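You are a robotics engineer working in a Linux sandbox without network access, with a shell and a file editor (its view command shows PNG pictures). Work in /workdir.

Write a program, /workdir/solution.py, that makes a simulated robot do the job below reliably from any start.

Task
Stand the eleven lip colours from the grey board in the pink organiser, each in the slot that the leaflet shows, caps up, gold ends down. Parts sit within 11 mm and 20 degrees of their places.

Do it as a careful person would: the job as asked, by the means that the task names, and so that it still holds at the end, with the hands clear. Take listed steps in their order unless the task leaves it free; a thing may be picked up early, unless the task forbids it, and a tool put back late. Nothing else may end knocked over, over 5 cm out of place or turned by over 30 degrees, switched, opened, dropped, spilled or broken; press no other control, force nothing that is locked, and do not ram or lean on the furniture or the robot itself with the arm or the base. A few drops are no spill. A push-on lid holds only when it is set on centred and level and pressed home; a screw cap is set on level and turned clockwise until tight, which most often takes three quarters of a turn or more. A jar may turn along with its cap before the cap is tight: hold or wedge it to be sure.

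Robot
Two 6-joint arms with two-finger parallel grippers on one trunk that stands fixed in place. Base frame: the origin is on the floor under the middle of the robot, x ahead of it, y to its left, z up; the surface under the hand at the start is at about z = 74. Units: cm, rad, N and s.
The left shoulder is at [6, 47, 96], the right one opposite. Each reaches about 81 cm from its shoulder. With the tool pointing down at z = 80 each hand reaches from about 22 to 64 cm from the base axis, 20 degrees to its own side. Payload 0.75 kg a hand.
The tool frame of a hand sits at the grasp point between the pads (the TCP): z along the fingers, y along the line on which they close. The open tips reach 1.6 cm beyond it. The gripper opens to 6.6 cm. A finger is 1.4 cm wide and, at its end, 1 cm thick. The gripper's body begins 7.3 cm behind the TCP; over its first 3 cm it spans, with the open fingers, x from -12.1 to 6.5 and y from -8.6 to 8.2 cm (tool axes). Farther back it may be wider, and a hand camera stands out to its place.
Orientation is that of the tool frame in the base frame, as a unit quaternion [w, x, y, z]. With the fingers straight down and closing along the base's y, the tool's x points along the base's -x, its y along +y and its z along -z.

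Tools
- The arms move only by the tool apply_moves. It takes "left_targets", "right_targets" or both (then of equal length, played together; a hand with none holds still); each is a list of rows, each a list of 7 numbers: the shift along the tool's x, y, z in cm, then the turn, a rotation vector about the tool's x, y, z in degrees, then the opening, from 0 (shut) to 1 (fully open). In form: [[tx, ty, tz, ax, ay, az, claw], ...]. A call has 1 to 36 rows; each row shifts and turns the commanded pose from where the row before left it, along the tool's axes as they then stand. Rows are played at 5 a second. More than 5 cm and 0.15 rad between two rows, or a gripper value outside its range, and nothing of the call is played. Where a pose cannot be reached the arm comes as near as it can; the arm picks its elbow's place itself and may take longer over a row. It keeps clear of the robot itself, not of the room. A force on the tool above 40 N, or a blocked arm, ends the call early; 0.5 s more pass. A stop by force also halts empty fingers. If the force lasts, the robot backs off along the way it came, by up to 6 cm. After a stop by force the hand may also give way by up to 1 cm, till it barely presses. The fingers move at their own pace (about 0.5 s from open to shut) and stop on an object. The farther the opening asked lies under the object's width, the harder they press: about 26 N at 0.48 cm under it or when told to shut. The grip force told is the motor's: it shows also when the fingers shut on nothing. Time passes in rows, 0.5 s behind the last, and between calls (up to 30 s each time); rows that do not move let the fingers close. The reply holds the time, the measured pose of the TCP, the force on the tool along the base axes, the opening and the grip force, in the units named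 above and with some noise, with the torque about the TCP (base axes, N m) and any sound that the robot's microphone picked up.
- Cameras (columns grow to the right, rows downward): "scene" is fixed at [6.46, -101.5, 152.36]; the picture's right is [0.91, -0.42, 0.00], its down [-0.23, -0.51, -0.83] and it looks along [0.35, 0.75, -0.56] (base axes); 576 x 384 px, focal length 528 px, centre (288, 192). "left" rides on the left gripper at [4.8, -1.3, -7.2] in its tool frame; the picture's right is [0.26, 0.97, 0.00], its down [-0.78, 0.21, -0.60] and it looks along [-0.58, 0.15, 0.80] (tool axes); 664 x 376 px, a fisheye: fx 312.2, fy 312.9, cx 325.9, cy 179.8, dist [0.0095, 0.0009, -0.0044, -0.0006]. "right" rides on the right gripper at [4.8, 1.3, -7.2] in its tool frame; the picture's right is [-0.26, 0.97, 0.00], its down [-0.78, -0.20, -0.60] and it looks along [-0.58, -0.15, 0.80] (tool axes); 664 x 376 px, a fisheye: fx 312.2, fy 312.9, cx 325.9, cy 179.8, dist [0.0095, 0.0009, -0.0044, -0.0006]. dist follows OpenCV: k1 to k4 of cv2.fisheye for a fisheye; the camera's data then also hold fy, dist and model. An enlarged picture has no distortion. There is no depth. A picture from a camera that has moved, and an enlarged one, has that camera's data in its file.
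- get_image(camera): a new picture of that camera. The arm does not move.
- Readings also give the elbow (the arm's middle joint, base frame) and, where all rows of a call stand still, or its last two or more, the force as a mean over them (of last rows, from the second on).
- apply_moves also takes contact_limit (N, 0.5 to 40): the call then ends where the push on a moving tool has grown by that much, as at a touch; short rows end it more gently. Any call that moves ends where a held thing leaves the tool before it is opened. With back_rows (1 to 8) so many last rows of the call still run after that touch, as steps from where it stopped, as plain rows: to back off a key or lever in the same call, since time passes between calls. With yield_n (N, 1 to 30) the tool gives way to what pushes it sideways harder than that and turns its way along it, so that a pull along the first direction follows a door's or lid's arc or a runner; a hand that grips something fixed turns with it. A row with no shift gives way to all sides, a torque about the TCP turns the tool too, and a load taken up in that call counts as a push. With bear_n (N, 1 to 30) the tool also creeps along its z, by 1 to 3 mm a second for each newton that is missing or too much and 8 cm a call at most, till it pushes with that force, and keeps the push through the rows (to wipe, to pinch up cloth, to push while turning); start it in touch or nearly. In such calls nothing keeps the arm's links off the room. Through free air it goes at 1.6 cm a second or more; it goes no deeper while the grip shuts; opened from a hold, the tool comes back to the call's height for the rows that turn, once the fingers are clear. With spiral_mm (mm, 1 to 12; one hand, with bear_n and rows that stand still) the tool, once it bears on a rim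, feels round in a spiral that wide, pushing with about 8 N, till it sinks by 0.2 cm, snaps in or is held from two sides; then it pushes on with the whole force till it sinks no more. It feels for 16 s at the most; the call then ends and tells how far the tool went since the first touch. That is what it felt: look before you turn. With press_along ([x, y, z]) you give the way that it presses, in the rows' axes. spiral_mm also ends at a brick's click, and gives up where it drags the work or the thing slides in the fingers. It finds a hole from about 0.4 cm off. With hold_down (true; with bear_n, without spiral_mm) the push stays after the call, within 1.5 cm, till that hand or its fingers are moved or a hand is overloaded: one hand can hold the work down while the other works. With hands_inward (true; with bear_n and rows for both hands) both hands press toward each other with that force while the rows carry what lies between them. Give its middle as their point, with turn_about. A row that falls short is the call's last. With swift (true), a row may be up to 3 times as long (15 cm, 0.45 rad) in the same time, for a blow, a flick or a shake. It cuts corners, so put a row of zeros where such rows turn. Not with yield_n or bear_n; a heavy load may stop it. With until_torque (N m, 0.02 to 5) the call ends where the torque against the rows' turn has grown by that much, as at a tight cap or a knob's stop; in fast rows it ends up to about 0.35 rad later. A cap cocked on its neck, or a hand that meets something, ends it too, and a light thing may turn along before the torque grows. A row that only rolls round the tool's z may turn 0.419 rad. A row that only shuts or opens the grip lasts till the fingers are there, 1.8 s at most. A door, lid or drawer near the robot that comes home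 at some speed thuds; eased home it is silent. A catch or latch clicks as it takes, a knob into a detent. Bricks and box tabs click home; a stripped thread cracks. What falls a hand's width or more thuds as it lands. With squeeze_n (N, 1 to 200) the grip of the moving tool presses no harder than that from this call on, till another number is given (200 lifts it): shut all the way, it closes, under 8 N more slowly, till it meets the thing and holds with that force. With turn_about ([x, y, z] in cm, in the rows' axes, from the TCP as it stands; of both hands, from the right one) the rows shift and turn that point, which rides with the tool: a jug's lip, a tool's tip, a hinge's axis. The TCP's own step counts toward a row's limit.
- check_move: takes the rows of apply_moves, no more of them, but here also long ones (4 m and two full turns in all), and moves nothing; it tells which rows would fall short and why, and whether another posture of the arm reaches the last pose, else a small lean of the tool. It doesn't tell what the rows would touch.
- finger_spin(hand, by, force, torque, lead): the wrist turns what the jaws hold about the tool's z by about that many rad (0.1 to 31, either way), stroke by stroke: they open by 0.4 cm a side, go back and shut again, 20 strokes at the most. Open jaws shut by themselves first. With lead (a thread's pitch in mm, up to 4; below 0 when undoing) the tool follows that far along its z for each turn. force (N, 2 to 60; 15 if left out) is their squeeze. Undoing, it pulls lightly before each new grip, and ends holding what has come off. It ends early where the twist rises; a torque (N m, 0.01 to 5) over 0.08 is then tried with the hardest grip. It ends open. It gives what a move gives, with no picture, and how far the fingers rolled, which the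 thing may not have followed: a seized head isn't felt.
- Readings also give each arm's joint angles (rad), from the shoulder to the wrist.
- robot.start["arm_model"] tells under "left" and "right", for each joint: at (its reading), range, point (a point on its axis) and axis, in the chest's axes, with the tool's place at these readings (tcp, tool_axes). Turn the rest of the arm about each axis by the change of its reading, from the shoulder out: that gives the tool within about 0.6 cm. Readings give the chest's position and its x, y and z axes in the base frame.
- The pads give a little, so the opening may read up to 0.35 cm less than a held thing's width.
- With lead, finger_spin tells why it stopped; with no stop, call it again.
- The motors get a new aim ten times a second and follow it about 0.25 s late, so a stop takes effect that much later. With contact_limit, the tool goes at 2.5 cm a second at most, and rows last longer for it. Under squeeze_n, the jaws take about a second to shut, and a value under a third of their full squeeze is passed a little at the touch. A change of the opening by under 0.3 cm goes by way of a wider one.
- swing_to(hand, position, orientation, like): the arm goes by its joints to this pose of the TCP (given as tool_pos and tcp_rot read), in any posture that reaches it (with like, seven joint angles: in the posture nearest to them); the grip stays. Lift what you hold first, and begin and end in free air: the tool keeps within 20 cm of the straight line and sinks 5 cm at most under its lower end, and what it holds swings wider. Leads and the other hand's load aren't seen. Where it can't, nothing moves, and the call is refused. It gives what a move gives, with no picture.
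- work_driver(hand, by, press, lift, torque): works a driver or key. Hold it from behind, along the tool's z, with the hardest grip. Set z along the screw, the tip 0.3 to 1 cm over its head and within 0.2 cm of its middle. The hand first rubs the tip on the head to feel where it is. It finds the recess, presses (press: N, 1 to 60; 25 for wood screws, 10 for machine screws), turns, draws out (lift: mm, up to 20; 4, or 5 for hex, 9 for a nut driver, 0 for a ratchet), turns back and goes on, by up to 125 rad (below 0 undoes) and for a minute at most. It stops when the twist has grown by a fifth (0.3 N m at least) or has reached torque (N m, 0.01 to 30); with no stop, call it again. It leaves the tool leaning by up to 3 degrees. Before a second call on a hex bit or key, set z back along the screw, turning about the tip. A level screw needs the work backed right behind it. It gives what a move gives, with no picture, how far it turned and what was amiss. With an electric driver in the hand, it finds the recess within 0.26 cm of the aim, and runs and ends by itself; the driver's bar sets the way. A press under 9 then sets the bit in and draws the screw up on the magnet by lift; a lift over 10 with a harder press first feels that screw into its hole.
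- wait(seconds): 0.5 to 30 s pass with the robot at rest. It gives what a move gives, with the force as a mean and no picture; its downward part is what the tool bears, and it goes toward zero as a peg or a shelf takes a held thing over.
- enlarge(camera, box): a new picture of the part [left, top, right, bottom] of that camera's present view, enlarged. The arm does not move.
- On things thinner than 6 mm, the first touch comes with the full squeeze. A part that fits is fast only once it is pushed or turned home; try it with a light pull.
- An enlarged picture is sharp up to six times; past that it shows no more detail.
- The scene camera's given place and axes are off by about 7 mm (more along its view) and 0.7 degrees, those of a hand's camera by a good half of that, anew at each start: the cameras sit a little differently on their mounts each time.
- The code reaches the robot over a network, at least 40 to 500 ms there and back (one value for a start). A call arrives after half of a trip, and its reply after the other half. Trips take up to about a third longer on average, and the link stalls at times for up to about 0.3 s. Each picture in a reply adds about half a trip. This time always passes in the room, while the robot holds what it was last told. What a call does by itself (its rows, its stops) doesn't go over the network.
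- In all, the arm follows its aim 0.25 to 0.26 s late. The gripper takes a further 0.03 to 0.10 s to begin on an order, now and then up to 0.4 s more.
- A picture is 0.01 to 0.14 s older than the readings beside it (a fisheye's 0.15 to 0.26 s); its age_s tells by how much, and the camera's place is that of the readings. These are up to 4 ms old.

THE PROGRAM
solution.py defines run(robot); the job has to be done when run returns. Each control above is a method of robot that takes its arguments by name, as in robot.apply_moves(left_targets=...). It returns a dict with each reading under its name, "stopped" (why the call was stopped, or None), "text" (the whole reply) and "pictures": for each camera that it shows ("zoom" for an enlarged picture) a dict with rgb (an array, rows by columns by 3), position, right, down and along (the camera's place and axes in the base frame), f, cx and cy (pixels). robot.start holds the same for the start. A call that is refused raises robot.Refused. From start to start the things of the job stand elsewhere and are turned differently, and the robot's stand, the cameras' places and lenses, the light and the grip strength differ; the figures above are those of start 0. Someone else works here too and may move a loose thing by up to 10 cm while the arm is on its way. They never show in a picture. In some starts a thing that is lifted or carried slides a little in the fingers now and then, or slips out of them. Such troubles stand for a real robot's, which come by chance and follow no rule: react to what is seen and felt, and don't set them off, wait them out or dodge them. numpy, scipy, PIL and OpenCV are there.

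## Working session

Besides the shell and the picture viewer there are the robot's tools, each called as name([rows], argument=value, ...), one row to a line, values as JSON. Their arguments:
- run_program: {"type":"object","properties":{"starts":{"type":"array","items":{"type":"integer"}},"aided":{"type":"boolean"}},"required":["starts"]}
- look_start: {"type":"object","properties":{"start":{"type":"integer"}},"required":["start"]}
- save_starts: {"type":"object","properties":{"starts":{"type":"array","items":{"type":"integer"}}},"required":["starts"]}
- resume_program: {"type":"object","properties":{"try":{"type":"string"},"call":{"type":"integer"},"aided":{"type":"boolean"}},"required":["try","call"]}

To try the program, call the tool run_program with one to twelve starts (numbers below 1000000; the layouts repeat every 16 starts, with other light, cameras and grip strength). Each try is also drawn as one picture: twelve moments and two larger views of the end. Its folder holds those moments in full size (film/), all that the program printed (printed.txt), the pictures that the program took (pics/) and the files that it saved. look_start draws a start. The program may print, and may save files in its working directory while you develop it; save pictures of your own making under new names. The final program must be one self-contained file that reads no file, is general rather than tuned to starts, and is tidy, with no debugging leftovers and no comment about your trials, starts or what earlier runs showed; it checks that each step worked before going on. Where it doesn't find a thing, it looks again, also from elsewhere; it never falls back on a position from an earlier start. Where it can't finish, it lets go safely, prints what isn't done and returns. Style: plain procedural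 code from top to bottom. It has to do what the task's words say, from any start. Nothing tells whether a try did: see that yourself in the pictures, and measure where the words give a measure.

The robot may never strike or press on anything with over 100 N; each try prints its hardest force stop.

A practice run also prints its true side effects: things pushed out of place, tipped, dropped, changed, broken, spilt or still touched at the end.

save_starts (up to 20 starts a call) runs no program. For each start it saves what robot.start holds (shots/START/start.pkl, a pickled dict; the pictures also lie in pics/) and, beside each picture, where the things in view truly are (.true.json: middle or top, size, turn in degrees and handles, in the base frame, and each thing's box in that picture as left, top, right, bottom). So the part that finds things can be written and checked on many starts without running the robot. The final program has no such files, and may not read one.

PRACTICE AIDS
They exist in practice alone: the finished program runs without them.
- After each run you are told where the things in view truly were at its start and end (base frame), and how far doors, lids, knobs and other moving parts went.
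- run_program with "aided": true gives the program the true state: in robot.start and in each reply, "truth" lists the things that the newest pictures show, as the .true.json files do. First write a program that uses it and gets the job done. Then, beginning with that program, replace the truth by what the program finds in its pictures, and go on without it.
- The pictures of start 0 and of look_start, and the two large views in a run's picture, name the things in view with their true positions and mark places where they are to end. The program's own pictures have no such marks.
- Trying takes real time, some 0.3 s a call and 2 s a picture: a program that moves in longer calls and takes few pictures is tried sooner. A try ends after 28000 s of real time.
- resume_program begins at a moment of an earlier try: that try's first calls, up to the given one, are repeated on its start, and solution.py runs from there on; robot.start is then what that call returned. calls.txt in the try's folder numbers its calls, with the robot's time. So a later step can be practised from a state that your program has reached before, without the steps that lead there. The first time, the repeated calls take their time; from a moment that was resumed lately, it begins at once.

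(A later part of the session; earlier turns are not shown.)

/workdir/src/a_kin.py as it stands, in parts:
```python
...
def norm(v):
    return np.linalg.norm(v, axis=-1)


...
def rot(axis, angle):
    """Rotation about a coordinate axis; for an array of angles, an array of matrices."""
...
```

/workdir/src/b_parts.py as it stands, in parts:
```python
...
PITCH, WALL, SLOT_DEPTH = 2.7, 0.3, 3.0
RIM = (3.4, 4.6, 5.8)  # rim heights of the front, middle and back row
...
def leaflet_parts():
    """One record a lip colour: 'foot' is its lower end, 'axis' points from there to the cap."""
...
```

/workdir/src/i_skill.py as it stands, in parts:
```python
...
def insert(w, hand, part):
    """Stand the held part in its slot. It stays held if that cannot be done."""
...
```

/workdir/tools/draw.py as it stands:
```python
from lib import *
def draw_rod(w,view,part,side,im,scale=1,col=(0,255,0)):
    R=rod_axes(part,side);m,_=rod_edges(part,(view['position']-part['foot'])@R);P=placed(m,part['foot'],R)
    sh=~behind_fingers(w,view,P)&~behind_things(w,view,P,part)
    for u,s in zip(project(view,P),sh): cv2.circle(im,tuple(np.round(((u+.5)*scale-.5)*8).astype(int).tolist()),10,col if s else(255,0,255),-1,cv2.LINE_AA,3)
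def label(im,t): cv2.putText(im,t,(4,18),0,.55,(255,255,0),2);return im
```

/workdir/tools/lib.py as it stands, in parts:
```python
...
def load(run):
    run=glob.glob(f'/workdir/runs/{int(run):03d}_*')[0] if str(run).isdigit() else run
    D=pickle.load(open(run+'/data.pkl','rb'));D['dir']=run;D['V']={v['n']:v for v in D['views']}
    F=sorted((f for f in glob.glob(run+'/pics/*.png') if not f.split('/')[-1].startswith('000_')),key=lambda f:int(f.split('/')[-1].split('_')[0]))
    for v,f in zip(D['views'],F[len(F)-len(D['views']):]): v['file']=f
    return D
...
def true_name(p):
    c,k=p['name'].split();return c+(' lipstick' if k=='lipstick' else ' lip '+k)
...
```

```bash
cd /workdir && cat src/f_rod.py src/f_scan.py dev/hook.py tools/brief.sh tools/final.py
```

```text
# ---------------------------------------------------------------- measuring one part by its outline
DOT_RADIUS = 0.6  # of the coloured dot on the cap of a gloss or a tint
ANY_SIDE = np.array([0.6, 0.7, 0.4])


def rod_axes(part, side=ANY_SIDE):
    """The part's own axes: x as near to the side as may be, z toward the cap."""
    y = unit(np.cross(part["axis"], side))
    return np.column_stack([np.cross(y, part["axis"]), y, part["axis"]])


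def girdle(part, height, radius, square=True):
    """Points round the part at a height, in its own axes."""
    ways = heading(np.linspace(0, 2 * np.pi, 32, endpoint=False))
    if square and part["kind"] == "tint":
        ways = ways / (np.abs(ways) ** 3).sum(1, keepdims=True) ** (1 / 3)
    return ways * radius + height * UP


def rod_edges(part, eye):
    """Points on the edges that show from the eye, and the edge's direction at each; all in the part's own axes."""
    length, radius = part["length"], part["radius"]
    profile = [(0, 0.08), (0.08, 0)] + [(length - 0.35 * (1 - np.sin(a)), 0.35 * (1 - np.cos(a))) for a in np.linspace(0, np.pi / 2, 4)]
    skin = np.vstack([girdle(part, height, radius - inset) for height, inset in profile])
    seen = (skin - eye) @ rod_axes(dict(axis=unit(length / 2 * UP - eye)))
    flat = seen[:, :2] / seen[:, 2:]
    hull = cv2.convexHull(flat.astype(np.float32), returnPoints=False)[:, 0]
    hull = np.r_[hull, hull[0]]
    way = np.r_[0, np.cumsum(norm(np.diff(flat[hull], axis=0)))]
    lines = [np.column_stack([np.interp(np.linspace(0, way[-1], 65), way, skin[hull, i]) for i in range(3)])]
    for height in {part["lower"], part["cap"]}:
        ring = girdle(part, height, radius)
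        lines.append(np.roll(ring, 16 - np.argmax(unit(ring * [1, 1, 0]) @ eye), 0)[11:22])
    if eye[Z] > length + 1 and part["kind"] != "lipstick":
        dot = girdle(part, length, DOT_RADIUS, square=False)
        lines.append(np.vstack([dot, dot[0]])[::2] * [1.02, 1.02, 1])
    return np.vstack([(line[1:] + line[:-1]) / 2 for line in lines]), np.vstack([unit(np.diff(line, axis=0)) for line in lines])


def edge_image(rgb, sigma):
    """Edges as vectors at twice their angle, with a length from 0 (none) to 1 (plain)."""
    smooth = blur(np.log(rgb.astype(np.float32) + 25), sigma)
    dx, dy = (cv2.Sobel(smooth, -1, *order) * sigma / 8 for order in ((1, 0), (0, 1)))
    edges = np.dstack([(dx * dx - dy * dy).sum(2), 2 * (dx * dy).sum(2)])
    size = norm(edges)[..., None] + 1e-9
    return edges / (size + 0.05 * np.sqrt(size))


def apartness(at, reach):
    """For each set of pixels, a weight for each: 1 if it is alone, less where several crowd on the same edge."""
    x, y = np.moveaxis((at / reach).astype(np.float32), 2, 0)
    return 1 / np.maximum(1 - (x[:, None] - x[..., None]) ** 2 - (y[:, None] - y[..., None]) ** 2, 0).sum(2)


def fit_rod(w, view, part, side, doubt, trust=0.015):
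    """The part as it best fits the edges in a view, and how well (0 to 1).

    The doubt is how far it may be from where it is thought to be: along its own x, y and z, and tilted about x and y.
    The greater the trust, the plainer a change must be to be believed."""
    pivot = (part["length"] - GRIP_BELOW_TOP if part["state"] == "held" else part["length"] / 2) * UP
    axes = rod_axes(part, side)
    centre = part["foot"] + axes @ pivot
    per_cm = view["f"] / norm(centre - view["position"])
    edges = edge_image(view["rgb"], max(1.0, 0.025 * per_cm))
    random = np.random.default_rng(0)

    def posed(x):
        R = axes @ rot(X, x[..., 3]) @ rot(Y, x[..., 4])
        return centre + x[..., :3] @ axes.T - R @ pivot, R

    best = np.zeros((1, 5))
    for spread, count, keep, haze in ((1, 5000, 60, 0.09), (0.2, 3000, 30, 0.06), (0.1, 1500, 15, 0.035), (0.05, 800, 6, 0.02),
                                      (0.025, 400, 3, 0.012), (0.012, 300, 1, 0.012)):
        foot, R = posed(best[0])
        model, ways = rod_edges(part, (view["position"] - foot) @ R)
        points = placed(model, foot, R)
        shown = in_picture(view, points) & ~behind_fingers(w, view, points) & ~behind_things(w, view, points, part)
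        if shown.sum() < 20:
            return part, 0
        along = project(view, points + 0.1 * ways @ R.T) - project(view, points)
        angle = 2 * np.arctan2(along[shown, X], -along[shown, Y])
        steps = np.maximum(spread * doubt, np.minimum(doubt, 2.5 * spread * np.array([0.3, 0.3, 0.6, 0.06, 0.06])))
        x = np.vstack([best, np.resize(best, (count, 5)) + random.triangular(-1, 0, 1, (count, 5)) * 1.3 * steps])
        at = project(view, placed(model[shown], *posed(x)))
        found = np.nan_to_num(sample(blur(edges, haze * per_cm), at))
        plain = found[..., 0] * np.cos(angle) + found[..., 1] * np.sin(angle)
        weights = np.vstack([apartness(some, 0.25 * per_cm) for some in np.array_split(at, count // 100)])
        quality = (plain * weights).sum(1) / weights.sum(1)
        merit = quality * np.sqrt(weights.sum(1)) * (1 + (4 * x / doubt) ** 2).prod(1) ** -trust
        order = np.argsort(-merit)[:keep]
        best = x[order]
    foot, R = posed(best[0])
    return dict(part, foot=foot, axis=R[:, Z]), quality[order[0]]


# ---------------------------------------------------------------- finding the board and the parts on it
# Colours against the felt's, as logarithms: red over green, blue over green, brightness.
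PAINTS = {"red": (0.9, 0, -0.2), "yellow": (0.22, -1.12, 0), "purple": (0.42, 0.57, -0.05), "green": (-0.6, -0.47, -0.2),
          "blue": (-0.39, 0.44, -0.1), "orange": (0.55, -0.5, 0.1), "pink": (0.5, 0.2, 0.38), "teal": (-0.66, -0.06, 0.17),
          "brown": (0.39, -0.24, -0.4), "gold": (0.17, -0.5, 0.25), "white": (0.02, -0.06, 0.62), "black": (0.03, -0.02, -0.7)}


def colours_of(w, view):
    """The picture in the terms of PAINTS."""
    red, green, blue = np.moveaxis(np.log(blur(view["rgb"].astype(np.float32), 0.8) + 6), 2, 0)
    return np.dstack([red - green, blue - green, (red + green + blue) / 3]) - w[view["hand"]]["felt"]


def likeness(colours, paint):
    """How like the paint each colour is, from 0 to 1; it may be somewhat paler or deeper, lighter or darker."""
    hue, brightness = np.array(PAINTS[paint][:2], np.float32), PAINTS[paint][2]
    depth = np.clip(colours[..., :2] @ hue / (hue @ hue), 0.75, 1.35)[..., None]
    lighter = np.clip(colours[..., 2] - brightness, -9 * (paint != "black"), 9 * (paint != "white"))
    miss = (norm(colours[..., :2] - depth * hue) / (0.06 + 0.07 * norm(hue))) ** 2 + (np.maximum(np.abs(lighter) - 0.25, 0) / 0.13) ** 2
    return np.nan_to_num(np.exp(-miss / 2)).astype(np.float32)


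def board_view(w, view, height, area, scale):
    """The colours as seen from above, blank where the hand or the organiser is in the way or the view is too flat."""
    fingers = placed(finger_points(view["gap"]), *tool_pose(w, view["hand"], view["q"])).reshape(-1, 6, 2, 3)
    shapes = [fingers[i:i + 2, :, side].reshape(-1, 3) for i in range(len(fingers) - 1) for side in (0, 1)]
    for row, rim in enumerate(RIM):
        corners = grid([-5.6, 5.6], (row - 1) * PITCH + np.array([-1.55, 1.55]), [0, rim])
        shapes.append(placed(corners, *organiser_pose(w)))
    shapes += [part["foot"] + np.vstack([girdle(part, 0, 1), girdle(part, part["length"], 1.6)])
               for part in w["parts"] if part["state"] == "standing"]
    colours = colours_of(w, view)
    for shape in shapes:
        cv2.fillConvexPoly(colours, cv2.convexHull(project(view, shape).astype(np.int32)), (np.nan,) * 3)
    top, points = top_view(view, colours, board_height(w) + height, area, scale)
    ray = unit(points - view["position"])
    top[(ray[..., Z] > -0.5) | (ray @ view["axes"][:, Z] < 0.55)] = np.nan
    return top, points


def learn_felt(w, hand, views):
    """Take the felt's colour from round the organiser, where all that is not felt is wood, and so less blue."""
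    w[hand]["felt"] = np.zeros(3, np.float32)
    x, y, _ = organiser_pose(w)[0]
    colours = np.vstack([board_view(w, view, 0, (x - 10, y - 14, x + 10, y + 14), 2)[0].reshape(-1, 3) for view in views])
    colours = colours[np.isfinite(colours[:, 0])]
    colours = colours[np.argsort(colours[:, 1] - colours[:, 0])][len(colours) * 2 // 5:len(colours) * 9 // 10]
    w[hand]["felt"] = np.median(colours, 0)


def fit_board(w, views):
    """Lay the board's rectangle over as much felt and as little wood as may be."""
    scale, area, evidence = 2, (20, -58, 78, 48), 0
    for view in views:
        top, points = board_view(w, view, 0, area, scale)
        felt = (norm(top[..., :2]) < 0.09) & (np.abs(top[..., 2]) < 0.4)
        wood = (top[..., 1] - top[..., 0] < -0.2) & (top[..., 2] > 0.1)
        evidence = evidence + felt - wood.astype(np.float32)
    evidence = np.clip(evidence, -1, 1)
    offsets = grid(*[np.arange(-34 * scale, 34 * scale + 1) / scale] * 2, [0])
    fits = []
    for turn in np.radians(np.arange(-12, 12.1, 1)):
        inside = np.clip((BOARD_HALF - np.abs(offsets @ rot(Z, turn))[:, :2]).min(1) + 0.5, 0, 1).reshape(68 * scale + 1, -1)
        match = cv2.filter2D(evidence, -1, (inside / inside.sum()).astype(np.float32), borderType=cv2.BORDER_CONSTANT)
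        fits.append((match.max(), *points.reshape(-1, 3)[match.argmax(), :2], turn))
    w["board"] = np.array(max(fits)[1:])


def lying_at(part, centre, turn):
    return dict(part, state="lying", axis=heading(turn), foot=centre - heading(turn) * part["length"] / 2)


def match_parts(w, view):
    """For each lost part, how much the likeliest place in a view looks like it, and the part lying there."""
    scale, (x, y, _) = 3, view["position"]
    top, points = board_view(w, view, 1, (x - 30, y - 30, x + 30, y + 30), scale)
    shade = cv2.medianBlur(np.clip(128 + 100 * np.nan_to_num(top[..., 2]), 0, 255).astype(np.uint8), 23)
    top[..., 2] -= 0.8 * np.minimum(shade / np.float32(100) - 1.28, 0.15)
    top[on_board(w, points)[..., X] > BOARD_HALF[X] + 14] = np.nan
    for part in parts_that_are(w, "lying"):
        top[rod_distance(points, part) < 0.3] = np.nan
    parts = parts_that_are(w, "lost")
    maps = {paint: likeness(top, paint) for part in parts for paint in part["paint"]}
    offsets = grid(*[np.arange(-7 * scale, 7 * scale + 1) / scale] * 2, [0]).reshape(14 * scale + 1, -1, 3)

    def stands_out(paint, turn, start, end):
        along, across, _ = np.moveaxis(offsets @ rot(Z, turn), 2, 0)
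        outside = np.maximum(np.abs(along - (start + end) / 2) - (end - start) / 2, np.abs(across) - 0.85)
        core, fringe = np.clip(-3 * outside, 0, 1), np.clip(1.5 - 3 * np.abs(outside - 0.8), 0, 1)
        stencil = (core / core.sum() - 1.2 * fringe / fringe.sum()).astype(np.float32)
        return np.maximum(cv2.filter2D(maps[paint], -1, stencil, borderType=cv2.BORDER_CONSTANT), 0)

    matches = []
    for part in parts:
        half, fits = part["length"] / 2, []
        for turn in np.radians(np.arange(0, 360, 9)):
            match = stands_out(part["paint"][0], turn, -half, part["lower"] - half) * stands_out(part["paint"][1], turn, part["cap"] - half, half)
            fits.append((np.sqrt(match.max()), turn, *points.reshape(-1, 3)[match.argmax()]))
        score, turn, *centre = max(fits)
        centre[Z] = ground_height(w, np.array(centre)) + part["radius"]
        matches.append((score, part, lying_at(part, np.array(centre), turn)))
    return sorted(matches, key=lambda match: -match[0])


def paint_match(w, view, part):
    """How well the colours along a lying part are its own, from 0 to 1; None if the view does not show enough of it."""
    toward = unit(view["position"] - middle(part))
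    side = unit(np.cross(part["axis"], toward))
    if toward[Z] < 0.5 or abs(toward @ part["axis"]) > 0.8:
        return None
    colours = colours_of(w, view)
    around = (rod_points(part)[:, None] + np.outer([-3, -2.2, 2.2, 3], side)).reshape(-1, 1, 3)
    shade = np.median(np.nan_to_num(sample(colours, project(view, around))[..., 2]))
    match = 1
    for paint, (start, end) in zip(part["paint"], ((0, part["lower"]), (part["cap"], part["length"]))):
        along, across = grid(np.linspace(start + 0.4, end - 0.4, 10), np.linspace(-0.55, 0.55, 5)).T
        points = part["foot"] + np.outer(along, part["axis"]) + np.outer(across, side) + 0.75 * np.cross(side, part["axis"])
        shown = in_picture(view, points) & ~behind_fingers(w, view, points) & ~behind_things(w, view, points, part)
        if shown.mean() < 0.8:
            return None
        match *= likeness(sample(colours, project(view, points[shown, None])) - [0, 0, 0.8 * min(shade, 0.15)], paint).mean()
    return np.sqrt(match)


def scan(w, view):
    """Note which lying parts a view no longer shows where they were, and which lost ones it shows. Gives doubtful places."""
    for part in parts_that_are(w, "lying"):
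        match = paint_match(w, view, part)
        if match is not None and match < 0.12:
            part["state"] = "lost"
    doubtful = []
    for score, part, guess in match_parts(w, view) if parts_that_are(w, "lost") else []:
        if score > 0.25 and all(rod_distance(rod_points(guess), other).min() > 0 for other in parts_that_are(w, "lying")):
            fit, quality = fit_rod(w, view, guess, np.cross(UP, guess["axis"]), np.array([0.5, 0.1, 0.7, 0.01, 0.3]))
            if quality > 0.3 and (paint_match(w, view, fit) or 0) > 0.42:
                part.update(lying_at(part, middle(fit), heading_of(fit["axis"])))
            elif score > 0.33:
                doubtful.append((part, middle(guess)))
    return doubtful


def look_from_either_hand(w, point, distance):
    for hand in HANDS if point[Y] < w["board"][1] else HANDS[::-1]:
        view = look_at(w, hand, point, distance)
        if view:
            return view


def find_parts(w, wanted):
    """Look from place after place, the likeliest first, till these parts are found. False if one stays lost."""
    spots = list(from_board(w, np.vstack([grid([-7, 7], [-20, 0, 20], [1]), grid([-15, 0, 15], [-30, -10, 10, 30], [1])])))
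    hints = [(part, middle(part)) for part in wanted if part["foot"] is not None]
    visited = []
    while any(part["state"] == "lost" for part in wanted) and spots:
        hints = [(part, at) for part, at in hints if part["state"] == "lost" and all(norm((at - old)[:2]) > 3 for old in visited)]
        if hints:
            point = np.r_[hints.pop(0)[1][:2], board_height(w) + 1]
        else:
            point = spots.pop(int(np.argmin(norm(np.array(spots) - visited[0]))) if visited and len(spots) <= 12 else 0)
        visited.append(point)
        view = look_from_either_hand(w, point, 25)
        if view:
            hints += scan(w, view)
    return all(part["state"] != "lost" for part in wanted)


# ================= development only
import pickle as _pk, time as _tm, copy as _cp
_D = dict(views=[], calls=[], notes=[], n=0)
_LOGF = open("log.txt", "w")
def say(*a):
    print(f"[{_D['n']}]", *[np.round(x, 2) if isinstance(x, (np.ndarray, float, np.floating)) else x for x in a], file=_LOGF, flush=True)
def _lite(w):
    return _cp.deepcopy({k: ({a: b for a, b in v.items() if a != "lens"} if k in HANDS else v) for k, v in w.items() if k != "robot"})
class _Proxy:
    def __init__(s, r): s.r = r; s.start = r.start; s.Refused = r.Refused
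    def __getattr__(s, name):
        def call(**k):
            try: out = getattr(s.r, name)(**k)
            except s.r.Refused as e:
                say("REFUSED", name, e); raise
            _D["n"] += 1
            _D["calls"].append(dict(n=_D["n"], name=name, k=k, r={a: b for a, b in out.items() if a not in ("pictures",)}))
            if out.get("truth"): _D["truth"] = {**_D.get("truth", {}), **{t["name"]: t for t in (out["truth"]["things"] if isinstance(out["truth"], dict) else out["truth"])}}
            if out.get("stopped"): say("STOPPED", out["stopped"])
            if "out of reach" in out.get("text", ""): say("SHORT", [l for l in out["text"].split("\n") if "out of reach" in l])
            snd = [l for l in out.get("text", "").split("\n") if "sound" in l.lower() or "heard" in l.lower()]
            if snd: say("SOUND", snd)
            return out
        return call
_take_view = take_view
def take_view(w, *a, **k):
    v = _take_view(w, *a, **k); v["n"] = _D["n"]
    _D["views"].append(dict(n=_D["n"], view={a: b for a, b in v.items() if a != "rgb"}, w=_lite(w), zoom=v.get("model") != "fisheye", truth=_cp.deepcopy(_D.get("truth"))))
    return v
def _spy(name, show):
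    f = globals().get(name)
    if f is None: return
    def g(*a, **k):
        t = _tm.process_time(); out = f(*a, **k); say(name, *show(a, out), f"{_tm.process_time()-t:.1f}s"); return out
    globals()[name] = g
def _true(w, p):
    c, k = p["name"].split(); T = _D.get("truth") or {}
    t, o = T.get(c + (" lipstick" if k == "lipstick" else " lip " + k)), T.get("pink stepped organiser")
    return ("T", middle(p) - t["centre"] - np.r_[w["estimate"][24:26] - o["centre"][:2], board_height(w) - 74.8]) if t and o else ()
_spy("fit_organiser", lambda a, o: (float(o[0]), o[1][24:27] - a[0]["estimate"][24:27], float(np.degrees(o[1][27] - a[0]["estimate"][27]))))
_spy("calibrate", lambda a, o: (a[1], len(o), np.degrees(a[0]["estimate"][ARM_ERRORS[a[1]]][:9]), a[0]["estimate"][ARM_ERRORS[a[1]]][9:]))
def _rod(a, o):
    A = rod_axes(a[2], a[3]); _D.setdefault("fits", []).append(dict(n=a[1]["n"], prior=dict(a[2]), side=a[3], doubt=a[4], fit=dict(o[0]), quality=o[1]))
    return (a[2]["name"], a[2]["state"], float(o[1]), "top", (rod_points(o[0])[-1] - rod_points(a[2])[-1]) @ A, "foot", (o[0]["foot"] - a[2]["foot"]) @ A, *_true(a[0], o[0]))
_spy("fit_rod", _rod)
_spy("rims_in_place", lambda a, o: (o,))
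_spy("nudge", lambda a, o: (a[3][2], o, a[0][a[1]]["force"]))
_spy("set_gap", lambda a, o: (a[1], a[2], a[0][a[1]]["gap"]))
_spy("plan_move", lambda a, o: (a[1]["name"], "EARLY" * (len(a) > 2), float(o["merit"]), *((o["grasp"]["hand"], np.degrees(o["grasp"]["slant"]), o["place"] and np.r_[o["place"][0][:2], np.degrees(o["place"][1])]) if "grasp" in o else ())))
_spy("come_to_slot", lambda a, o: (o, float(a[2]["merit"]), np.degrees([a[2]["bearing"], a[2]["lean"]]), a[2]["depth"]))
_spy("lower_into_slot", lambda a, o: (o,))
_spy("stands", lambda a, o: (a[2]["name"], o))
_spy("search_organiser", lambda a, o: (o, a[0]["estimate"][24:28]))
_spy("fit_board", lambda a, o: (a[0]["board"],))
_spy("scan", lambda a, o: ("lost:", [p["name"] for p in parts_that_are(a[0], "lost")], "doubtful", len(o)))
_spy("pick", lambda a, o: (a[1]["name"], o, a[1]["state"]))
_spy("make_move", lambda a, o: ("=====", a[1]["name"], a[1]["state"]))
_run = run
def run(robot):
    try: _run(_Proxy(robot))
    finally:
        say("END")
        _D["start"] = {k: v for k, v in robot.start.items()}
        _pk.dump(_D, open("data.pkl", "wb"))
#!/bin/bash
# brief.sh RUNPREFIX : one short line per move, plus anything unusual
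for d in /workdir/runs/$1*; do echo "== $(basename $d): $(cat $d/printed.txt | tail -2 | tr '\n' ' ' | cut -c1-200)"
awk '/plan_move/{m=$0; sub(/^\[[0-9]*\] plan_move /,"",m); gsub(/ +/," ",m); split(m,a," "); e=(a[3]=="EARLY"); mv=substr(a[1],1,3) substr(a[2],1,1) (e?"E":"") ":" a[3+e] substr(a[4+e],1,1) int(a[5+e]); if(a[3+e]<-0.4)printf "%s(giveup) ",mv}
/lower_into_slot False/{x=x "B"} /rims_in_place False/{x=x "R"} /stands .* False/{x=x "S"} /pick .* False/{x=x "P"} /left the tool/{x=x "!slip"} /STOPPED/&&!/left the tool/{x=x "!STOP"} /SHORT/{x=x "!short"} /SOUND/{x=x "!snd"} /REFUSED/{x=x "!ref"} /come_to_slot False/{x=x "C"}
/=====/{printf "%s%s%s%s ",$1,mv,($6=="standing"?"+":($6=="lying"?"-":"?")),x; x=""} /END/{print $1,x}' $d/log.txt; done
import sys;sys.path.insert(0,'/workdir/tools')
from lib import *
# final.py NNN : true offset of each part from its slot at the end (aided runs), and tilt
for d in sorted(glob.glob(f'/workdir/runs/{sys.argv[1]}*')):
    D=pickle.load(open(d+'/data.pkl','rb'));T=D['truth'];o=T['pink stepped organiser'];R=rot(Z,np.radians(o['yaw']));s=[]
    for p in leaflet_parts():
        t=T[true_name(p)];e=(np.array(t['centre'])-o['centre'])@R-[(p['column']-1.5)*PITCH,(p['row']-1)*PITCH,RIM[p['row']]-3+p['length']/2-2.9]
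        s.append(f"{p['name'][:3]}:{norm(e):.1f}/{t.get('tilt')}")
    print(d.split('/')[-1],*s)
```

```bash
cd /workdir; cat tools/lib.py tools/fits.py; tools/brief.sh 013; python tools/final.py 013
```

```text
import glob,pickle,sys,json,time
exec(''.join(open(f).read() for f in sorted(glob.glob('/workdir/src/*.py'))),globals())
np.set_printoptions(precision=2,suppress=True,linewidth=200)
def load(run):
    run=glob.glob(f'/workdir/runs/{int(run):03d}_*')[0] if str(run).isdigit() else run
    D=pickle.load(open(run+'/data.pkl','rb'));D['dir']=run;D['V']={v['n']:v for v in D['views']}
    F=sorted((f for f in glob.glob(run+'/pics/*.png') if not f.split('/')[-1].startswith('000_')),key=lambda f:int(f.split('/')[-1].split('_')[0]))
    for v,f in zip(D['views'],F[len(F)-len(D['views']):]): v['file']=f
    return D
def view_of(D,n,w=None):
    import copy
    v=D['V'][n];view=dict(v['view']);w=copy.deepcopy(w or v['w'])
    view['rgb']=cv2.imread(v['file'])[...,::-1].copy()
    for h in HANDS: w[h]['lens']=D['start']['pictures'][h]
    view.setdefault('held',v['w'][view['hand']]['held'])
    return w,aim(w,view)
def save(name,rgb): cv2.imwrite(name,np.ascontiguousarray(np.clip(np.nan_to_num(rgb),0,255).astype(np.uint8)[...,::-1]))
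def sheet(name,ims,cols):
    h=max(i.shape[0] for i in ims);wd=max(i.shape[1] for i in ims)
    out=np.zeros((h*((len(ims)+cols-1)//cols),wd*cols,3),np.float32)
    for k,i in enumerate(ims): out[k//cols*h:k//cols*h+i.shape[0],k%cols*wd:k%cols*wd+i.shape[1]]=i if i.ndim==3 else i[...,None]
    save(name,out)
def true_name(p):
    c,k=p['name'].split();return c+(' lipstick' if k=='lipstick' else ' lip '+k)
def all_truth(D):
    T={}
    for v in D['views'][::-1]: T.update(v['truth'] or {})
    return T
def cal_view(D,n):
    import os
    w=D['V'][n]['w']
    if os.path.exists(D['dir']+'/cal.pkl') and n<57+10*('011' in D['dir']): w=dict(w,**pickle.load(open(D['dir']+'/cal.pkl','rb')))
    return view_of(D,n,w)
SURVEYS=sorted(glob.glob('/workdir/runs/011_*'))+['/workdir/runs/009_start3','/workdir/runs/010_start104']
import sys;sys.path.insert(0,'/workdir/tools')
from draw import *
# fits.py RUNDIR cols scale n... : overlays of logged rod fits (green) and priors (red) -> /tmp/m.png
D=load('/workdir/runs/'+sys.argv[1]);ims=[];s=float(sys.argv[3])
for n in map(int,sys.argv[4:]):
    w,v=view_of(D,n);im=cv2.resize(v['rgb'],None,fx=s,fy=s,interpolation=cv2.INTER_AREA);t=str(n)
    for f in D['fits']:
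        if f['n']==n: draw_rod(w,v,f['fit'],f['side'],im,s);t+=f" {f['quality']:.2f}"
    if not D['V'][n]['zoom']:
        pl,R=organiser_pose(w)
        for u in project(v,placed(RIM_POINTS,pl,R)): cv2.circle(im,tuple(np.round((u+.5)*s-.5).astype(int).tolist()),1,(0,255,255),-1)
    ims.append(label(im,t))
sheet('/tmp/m.png',ims,int(sys.argv[2]))
== 013_start12: Not in the organiser: blue tint 
[77]redg:0.96r55+ [93]yelg:0.71l105- [116]yelg:0.96r55+ [142]purg:0.96r55+ [164]greg:0.94r65+ [189]teat:0.68r75+ [204]pint:0.52l90- [227]pint:0.6l55+ [255]orat:0.48l55+ [270]blut:0.24r90- [298]blut:0.32l45?SS [381]blal:0.98l55+ [396]whil:0.74r90- [437]whil:0.83l45+B [460]brol:0.99l55+ [619] SS
== 013_start13: All eleven lip colours stand in their slots. 
[78]redg:0.97r65+ [93]yelg:0.34l45- [119]yelg:0.82r55+ [143]purg:0.92r45+ [168]greg:0.96r65+ [193]teat:0.82r65+ [208]pint:-0.09l45- [235]pint:0.63r45+ [251]orat:0.48l105- [277]orat:0.55l55+ [292]blut:0.66r90- [318]blut:0.73r55+ [333]blal:0.83l90- [362]blal:0.98r55+ [387]whil:0.91r45+ [402]brol:0.78l45- [430]brol:0.89r45+ [445] 
== 013_start2: Not in the organiser: pink tint 
[63]greg:0.96r65?!slip [88]greg:0.98r55+ pintE:-0.78l60(giveup) [113]purg:0.97r55+ [129]yelg:0.58l60- [154]yelg:0.9r55+ [178]redg:0.97r55+ [203]teat:0.81r65+ pint:-0.44l45(giveup) [218]orat:0.47l75- [245]orat:0.65r65+ [260]blut:0.64r90- [285]blut:0.71r55+ [289]blal:0.89l90?P [308]blal:0.88l90- [335]blal:0.98r55+ [360]whil:0.91r45+ [375]brol:0.84l60- [399]brol:0.98r55+ pint:-0.49l45(giveup) pint:-0.5l45(giveup) [437] 
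== 013_start20: All eleven lip colours stand in their slots. 
[79]redg:0.93r65+ [94]yelg:0.63l60- [119]yelg:0.94r55+ [143]purg:0.97l55+ [168]greg:0.94r55+ [182]blut:0.2r60- [210]blut:0.3l45+ [238]orat:0.18l65+ [252]pint:0.38l60- [279]pint:0.55l45+ [295]teat:0.51r120- [321]teat:0.61l45+ [331]blal:0.61l65?P [343]blal:0.98l55?P [361]blal:0.9l90- [387]blal:0.98l55+ [402]whil:0.56r90?!slip [421]whil:0.71r45- [447]whil:0.88l45+ [475]brol:0.98l55+ [491] 
== 013_start3: All eleven lip colours stand in their slots. 
[80]greg:0.97r65+ [107]purg:0.95l55+ [121]yelg:0.82l60- [144]yelg:0.96r55+ [170]redg:0.83r75+ [194]teat:0.86r65+ [209]pint:0.54l90- [236]pint:0.61r45+ [251]orat:0.56l120- [275]orat:0.66r45+ [303]blut:0.66r75+ [318]brol:0.89l90- [345]brol:0.98r55+ [371]whil:0.99r55+ [389]blal:0.65l90- [416]blal:0.71r55+ [431] 
== 013_start7: All eleven lip colours stand in their slots. 
[75]greg:0.99r55+ [100]purg:0.96l55+ [114]yelg:0.81l75- [140]yelg:0.97r55+ [162]redg:0.92r75+ [176]teat:0.9r90- [202]teat:0.99r55+ [217]pint:0.52l75- [244]pint:0.64r45+ [268]orat:0.47l65+ [283]blut:0.66r90- [307]blut:0.74r55+ [322]blal:0.86l90- [360]blal:0.94r45+B [461]whil:0.91r45-BBBBBB [558]whil:0.91r45-BBBBBB [630]whil:0.91r45+BBB [646]brol:0.84l75- [673]brol:0.95r45+ [688] 
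013_start12 red:0.1/0 yel:0.2/0 pur:0.0/0 gre:0.2/0 blu:0.8/15 ora:0.3/0 pin:0.3/0 tea:0.3/0 bla:0.1/0 whi:0.1/0 bro:0.2/0
013_start13 red:0.8/12 yel:0.0/0 pur:0.2/0 gre:0.3/0 blu:0.3/0 ora:0.3/0 pin:0.2/0 tea:0.1/0 bla:0.1/0 whi:0.2/0 bro:0.2/0
013_start2 red:0.2/0 yel:0.1/0 pur:0.0/0 gre:0.1/0 blu:0.2/0 ora:0.1/0 pin:16.5/90 tea:0.1/0 bla:0.2/0 whi:0.1/0 bro:0.1/0
013_start20 red:0.1/0 yel:0.1/0 pur:0.9/13 gre:0.2/0 blu:0.2/0 ora:0.2/0 pin:0.1/0 tea:0.3/0 bla:0.1/0 whi:0.1/0 bro:0.1/0
013_start3 red:0.3/0 yel:0.2/0 pur:0.2/0 gre:0.2/0 blu:0.3/0 ora:0.2/0 pin:0.2/0 tea:0.1/0 bla:0.2/0 whi:0.1/0 bro:0.1/0
013_start7 red:0.0/0 yel:0.1/0 pur:0.0/0 gre:0.0/0 blu:0.1/0 ora:0.3/0 pin:0.0/0 tea:0.1/0 bla:0.1/0 whi:0.1/0 bro:0.1/0
```

```bash
cd /workdir && awk '/^\[(32[3-9]|3[3-9][0-9]|4[0-0][0-9])\]/' runs/013_start7/log.txt | cut -c1-170 | head -90
```

```text
[324] set_gap right 3.4 3.4 0.0s
[326] fit_rod black lipstick lying 0.58 top [-0.09  0.09 -0.22] foot [-0.05  0.09 -0.22] T [-0.08 -0.03  0.11] 0.6s
[328] nudge 77.33 [-0.27 -0.2  -0.43] [-2.1 -7.2  2.1] 0.0s
[329] nudge 76.63 [-0.24 -0.21 -0.27] [-4.4 -6.8  3.6] 0.0s
[330] set_gap right 0 1.92 0.0s
[331] pick black lipstick True held 0.7s
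[333] fit_organiser 0.81 [-0.02 -0.01 -0.  ] 0.04 0.1s
[333] scan lost: [] doubtful 0 0.0s
[334] fit_rod black lipstick held 0.65 top [0.05 0.09 0.01] foot [0.05 0.07 0.01] T [ 0.01 -0.04  0.08] 0.5s
[336] come_to_slot True 1.0 [10.  0.] 1.6 0.0s
[337] rims_in_place True 0.0s
[337] fit_organiser 0.0 [0. 0. 0.] 0.0 0.0s
[338] fit_rod black lipstick held 0.67 top [ 0.01 -0.    0.  ] foot [-0.01  0.02  0.  ] T [-0.01 -0.08  0.12] 0.6s
[339] nudge 79.95 [ 0.08 -0.06  0.01] [-3.5 -3.7  0.3] 0.0s
[340] nudge 79.75 [ 0.07  0.01 -0.05] [-3.8 -2.8  0.9] 0.0s
[341] nudge 78.4 [0.04 0.24 0.43] [-4.1 -5.4  4.3] 0.0s
[342] nudge 78.4 [0.08 0.23 0.41] [-0.4  0.1 10.6] 0.0s
[342] lower_into_slot False 0.0s
[345] fit_organiser 0.85 [ 0. -0. -0.] 0.0 0.2s
[345] scan lost: [] doubtful 0 0.0s
[346] fit_rod black lipstick held 0.68 top [ 0.01  0.02 -0.12] foot [ 0.   -0.03 -0.12] T [ 0.01 -0.11 -0.01] 0.6s
[348] come_to_slot True 1.0 [10.  0.] 1.6 0.0s
[349] rims_in_place True 0.0s
[349] fit_organiser 0.0 [0. 0. 0.] 0.0 0.0s
[350] fit_rod black lipstick held 0.67 top [-0.    0.   -0.01] foot [ 0.01  0.01 -0.01] T [-0.   -0.06 -0.02] 0.6s
[351] nudge 79.94 [ 0.08  0.04 -0.06] [-3.5 -3.  -0.2] 0.0s
[352] nudge 79.74 [-0.12 -0.01 -0.05] [0.6 1.5 1.2] 0.0s
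[353] nudge 79.59 [-0.01 -0.03 -0.06] [-3.7 -2.3 -0.1] 0.0s
[354] nudge 78.39 [ 0.1  -0.02  0.03] [-3.5 -2.4  0.4] 0.0s
[355] nudge 77.54 [-0.03 -0.1  -0.05] [-3.7 -3.   0.5] 0.0s
[356] nudge 76.44 [-0.06  0.    0.01] [-4.1 -2.8  0.8] 0.0s
[357] fit_rod black lipstick held 0.69 top [-0.   -0.    0.03] foot [ 0.01 -0.03  0.03] T [-0.05 -0.07  0.04] 0.5s
[357] lower_into_slot True 0.6s
[358] set_gap right 2.61 2.62 0.0s
[360] fit_rod black lipstick standing 0.7 top [-0.16  0.06 -0.1 ] foot [ 0.23 -0.14 -0.09] T [ 0.03 -0.14 -0.05] 0.5s
[360] stands black lipstick True 0.5s
[360] make_move ===== black lipstick standing 5.0s
[360] plan_move white lipstick  0.91 right 45.0 None 0.3s
[361] set_gap right 3.4 3.41 0.0s
[363] fit_rod white lipstick lying 0.76 top [0.02 0.05 0.03] foot [-0.01  0.06  0.03] T [-0.09 -0.02  0.09] 0.5s
[365] nudge 77.3 [ 0.04  0.05 -0.02] [-2.5 -1.6  0.6] 0.0s
[366] nudge 76.6 [-0.03 -0.03  0.03] [-2.6 -1.7  1.9] 0.0s
[367] set_gap right 0 1.92 0.0s
[368] pick white lipstick True held 0.6s
[370] fit_organiser 0.41 [-0.02  0.02 -0.  ] 0.13 0.5s
[370] fit_organiser 0.17 [ 0.39  2.81 -0.  ] -4.74 0.5s
[370] fit_organiser 0.5 [-2.63  0.77 -0.  ] 0.33 1.1s
[370] fit_organiser 0.5 [-2.05  2.48 -0.  ] -14.63 0.8s
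[370] fit_organiser 0.0 [0. 0. 0.] 0.0 0.2s
[370] search_organiser False [47.96 -3.7  74.64  6.03] 4.3s
[370] fit_organiser 0.41 [-0.02  0.02 -0.  ] 0.13 0.5s
[372] fit_organiser 0.67 [-0.04  0.05 -0.  ] -0.04 0.1s
[372] fit_organiser 0.0 [0. 0. 0.] 0.0 0.6s
[372] fit_organiser 0.17 [ 3.85  5.4  -0.  ] 2.74 0.4s
[372] fit_organiser 0.13 [-0.7   6.67 -0.  ] -4.05 0.4s
[372] fit_organiser 0.18 [ 2.82 -0.2  -0.  ] 1.62 0.6s
[372] search_organiser False [47.96 -3.7  74.64  6.03] 3.9s
[372] fit_organiser 0.64 [-0.04  0.05 -0.  ] -0.05 0.3s
[372] scan lost: [] doubtful 0 0.0s
[373] fit_rod white lipstick held 0.72 top [ 0.02  0.05 -0.16] foot [ 0.04  0.03 -0.16] T [-0.   -0.04  0.15] 0.6s
[375] come_to_slot True 0.99 [40.  0.] 1.6 0.0s
[376] rims_in_place True 0.0s
[376] fit_organiser 0.0 [0. 0. 0.] 0.0 0.0s
[377] fit_rod white lipstick held 0.72 top [-0.    0.03  0.01] foot [0.   0.   0.01] T [ 0.01 -0.04  0.06] 0.7s
[378] nudge 79.94 [-0.04 -0.01 -0.17] [-5.2 -2.6  0.3] 0.0s
[379] nudge 78.39 [0.24 0.25 0.88] [-8.1 -4.6  6.3] 0.0s
[380] nudge 78.39 [0.19 0.22 0.87] [-4.4 -4.3 12.8] 0.0s
[380] lower_into_slot False 0.0s
[383] fit_organiser 0.48 [ 0.01 -0.   -0.  ] 0.13 0.5s
[383] fit_organiser 0.61 [-2.06  2.52 -0.  ] -14.63 0.8s
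[383] fit_organiser 0.21 [-2.66 -0.64  0.  ] -6.89 0.5s
[383] fit_organiser 0.0 [0. 0. 0.] 0.0 0.2s
[383] fit_organiser 0.0 [0. 0. 0.] 0.0 1.4s
[383] search_organiser False [47.92 -3.65 74.64  6.03] 4.8s
[383] fit_organiser 0.48 [ 0.01 -0.   -0.  ] 0.12 0.3s
[385] fit_organiser 0.49 [-0.    0.02 -0.  ] 0.16 0.5s
[385] fit_organiser 0.0 [0. 0. 0.] 0.0 1.5s
[385] fit_organiser 0.19 [1.21 3.87 0.  ] 2.74 0.6s
[385] fit_organiser 0.17 [ 0.64  5.13 -0.  ] -6.44 0.5s
[385] fit_organiser 0.28 [ 1.86  6.6  -0.  ] -7.33 0.6s
[385] search_organiser False [47.92 -3.65 74.64  6.03] 5.2s
[385] fit_organiser 0.49 [-0.    0.02 -0.  ] 0.16 0.5s
[387] fit_organiser 0.69 [ 0.02  0.02 -0.  ] -0.08 0.2s
[387] fit_organiser 0.69 [-0.06 -0.02 -0.  ] 0.3 1.0s
[387] fit_organiser 0.18 [ 2.75 -1.1  -0.01] -1.6 0.7s
[387] fit_organiser 0.0 [0. 0. 0.] 0.0 1.3s
[387] fit_organiser 0.2 [-3.12  4.88 -0.  ] -2.11 0.7s
[387] search_organiser True [47.94 -3.62 74.64  6.03] 5.6s
[387] scan lost: [] doubtful 0 0.0s
[388] fit_rod white lipstick held 0.79 top [ 0.    0.01 -0.02] foot [-0.   -0.02 -0.02] T [ 0.02 -0.08  0.07] 0.6s
```

```bash
cd /workdir && python tools/fits.py 013_start7 2 1.2 333 370 372 376 337 383
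```

```text
(no output)
```

View /tmp/m.png

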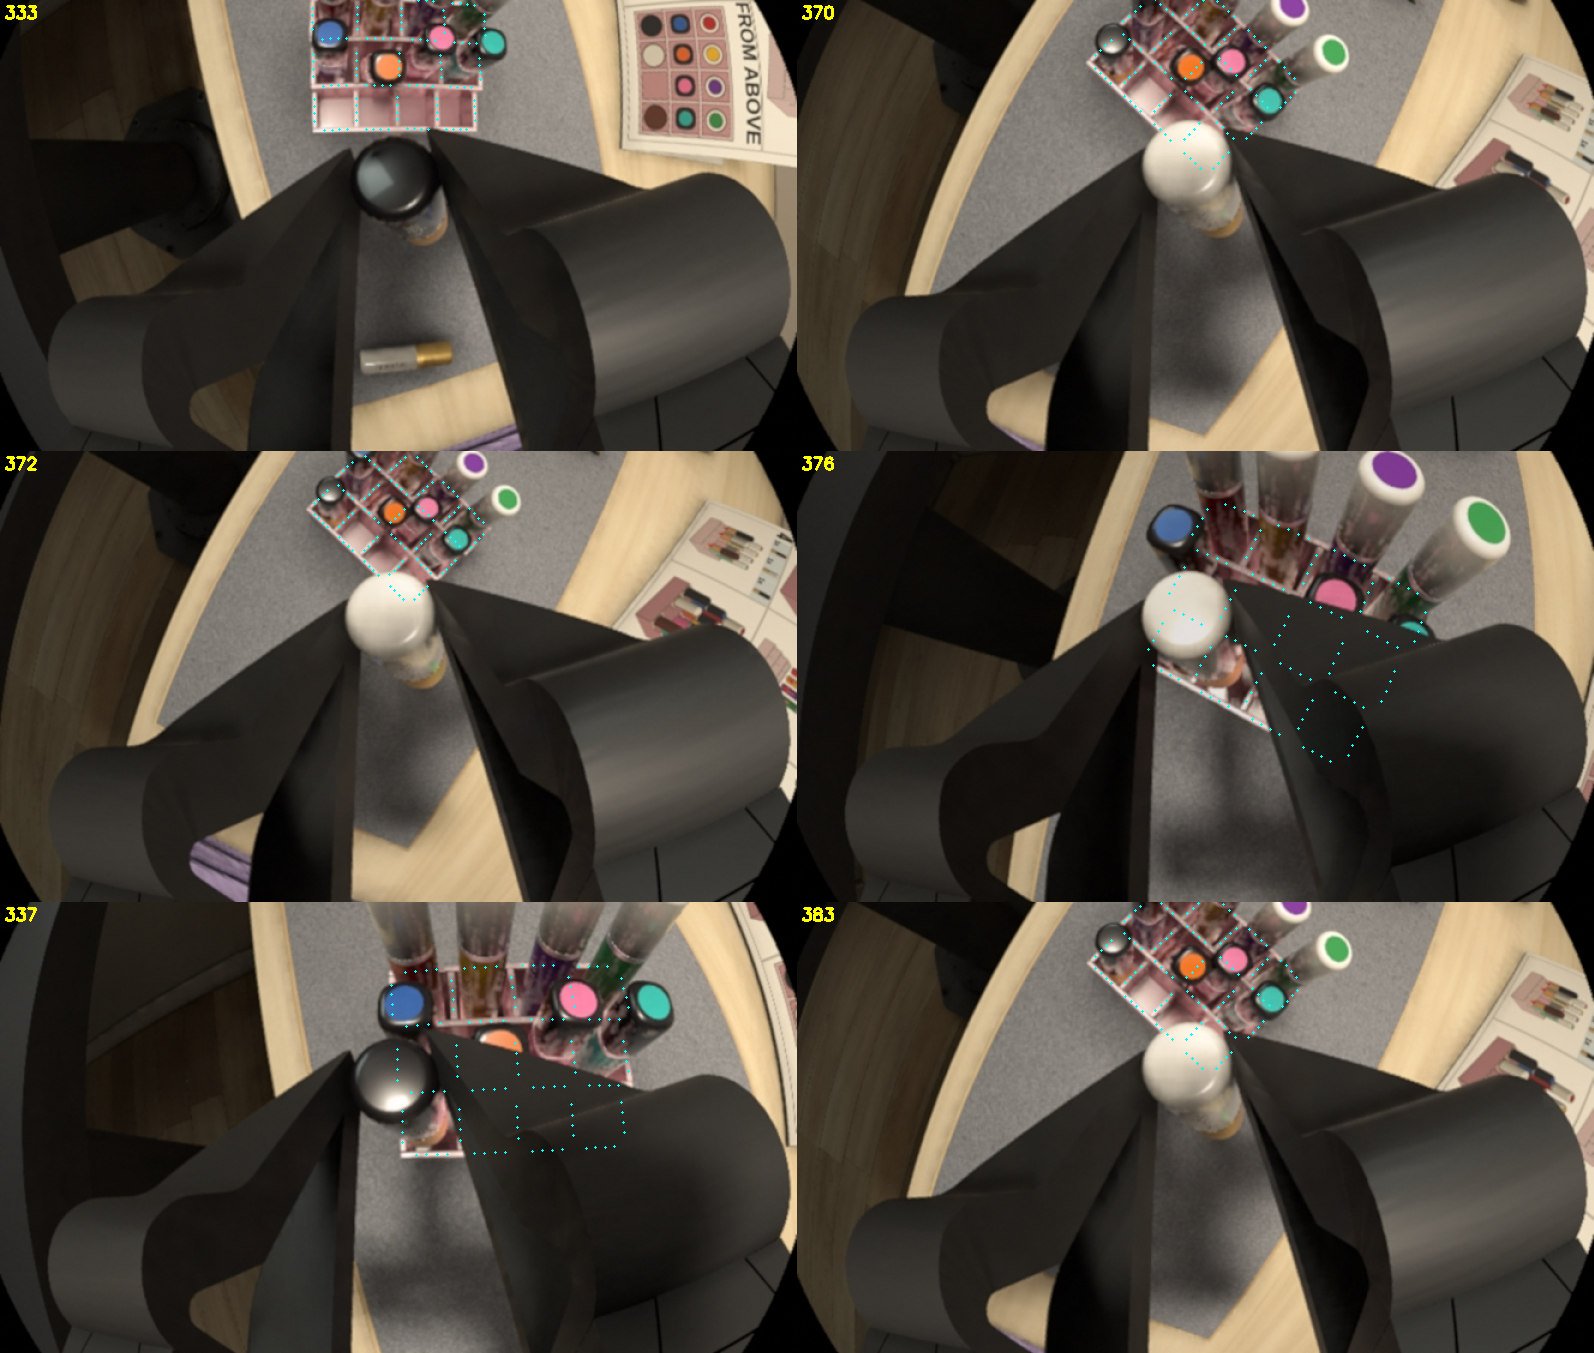

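```bash
cd /workdir && cat > tools/tilts.py <<'E'
import sys;sys.path.insert(0,'/workdir/tools')
from lib import *
# tilts.py NNN : history of the tilt of parts once they are in the organiser (aided runs)
for d in sorted(glob.glob(f'/workdir/runs/{sys.argv[1]}*')):
    D=pickle.load(open(d+'/data.pkl','rb'));print(d.split('/')[-1])
    for p in leaflet_parts():
        s=[];last=None
        for v in D['views']:
            q=[x for x in v['w']['parts'] if x['name']==p['name']][0];T=v['truth'] or {}
            if true_name(p) not in T: continue
            t=T[true_name(p)];o=T['pink stepped organiser']
            e=(np.array(t['centre'])-o['centre'])@rot(Z,np.radians(o['yaw']))-[(p['column']-1.5)*PITCH,(p['row']-1)*PITCH,RIM[p['row']]-3+p['length']/2-2.9]
            if norm(e)<1.3 and q['state']!='held':
                if last is None or abs(t['tilt']-last)>2: s.append(f"[{v['n']}]{t['tilt']}({e[0]:.1f},{e[1]:.1f})");last=t['tilt']
        if len(s)>1 or (s and last>2): print('  ',p['name'],*s)
E
python tools/tilts.py 013; grep -h come_to_slot runs/013_*/log.txt | awk '{print $4,$5,$6,$7,$8}' | tr -d '[]' | awk '$3!="0."' | tr '\n' ';'
```

```text
013_start12
   blue tint [294]17(-0.6,-0.7)
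   orange tint [255]12(0.3,-0.5) [411]9(-0.4,-0.2) [421]0(0.2,0.3)
013_start13
   red gloss [78]0(-0.1,0.1) [318]10(-0.1,0.8)
013_start2
013_start20
   purple gloss [143]0(0.1,-0.2) [238]13(0.2,0.8)
013_start3
013_start7
   orange tint [268]12(-0.0,-0.6) [360]17(0.6,-0.6) [596]0(-0.3,0.3)
0.77 90. 6. 1.3 0.0s;0.65  0. 11. 1.3;0.53  8. 11. 1.3;0.41 82. 11. 1.3 0.0s;0.65  0. 11. 1.3;0.62 -90. 11. 1.3 0.0s;0.77 -90. 6. 1.3 0.0s;0.74 -90. 6. 1.3 0.0s;0.45 82. 11. 1.3 0.0s;0.32 82. 11. 1.3 0.1s;0.59 8. 6. 1.3 0.0s;0.65  0. 11. 1.3;0.65  0. 11. 1.3;0.77 -90. 6. 1.3 0.0s;0.66 -40. 6. 1.3 0.0s;0.78 0. 6. 1.3 0.0s;0.59 -90. 11. 1.3 0.0s;0.74 -90. 6. 1.3 0.0s;0.78 50. 6. 1.3 0.0s;
```

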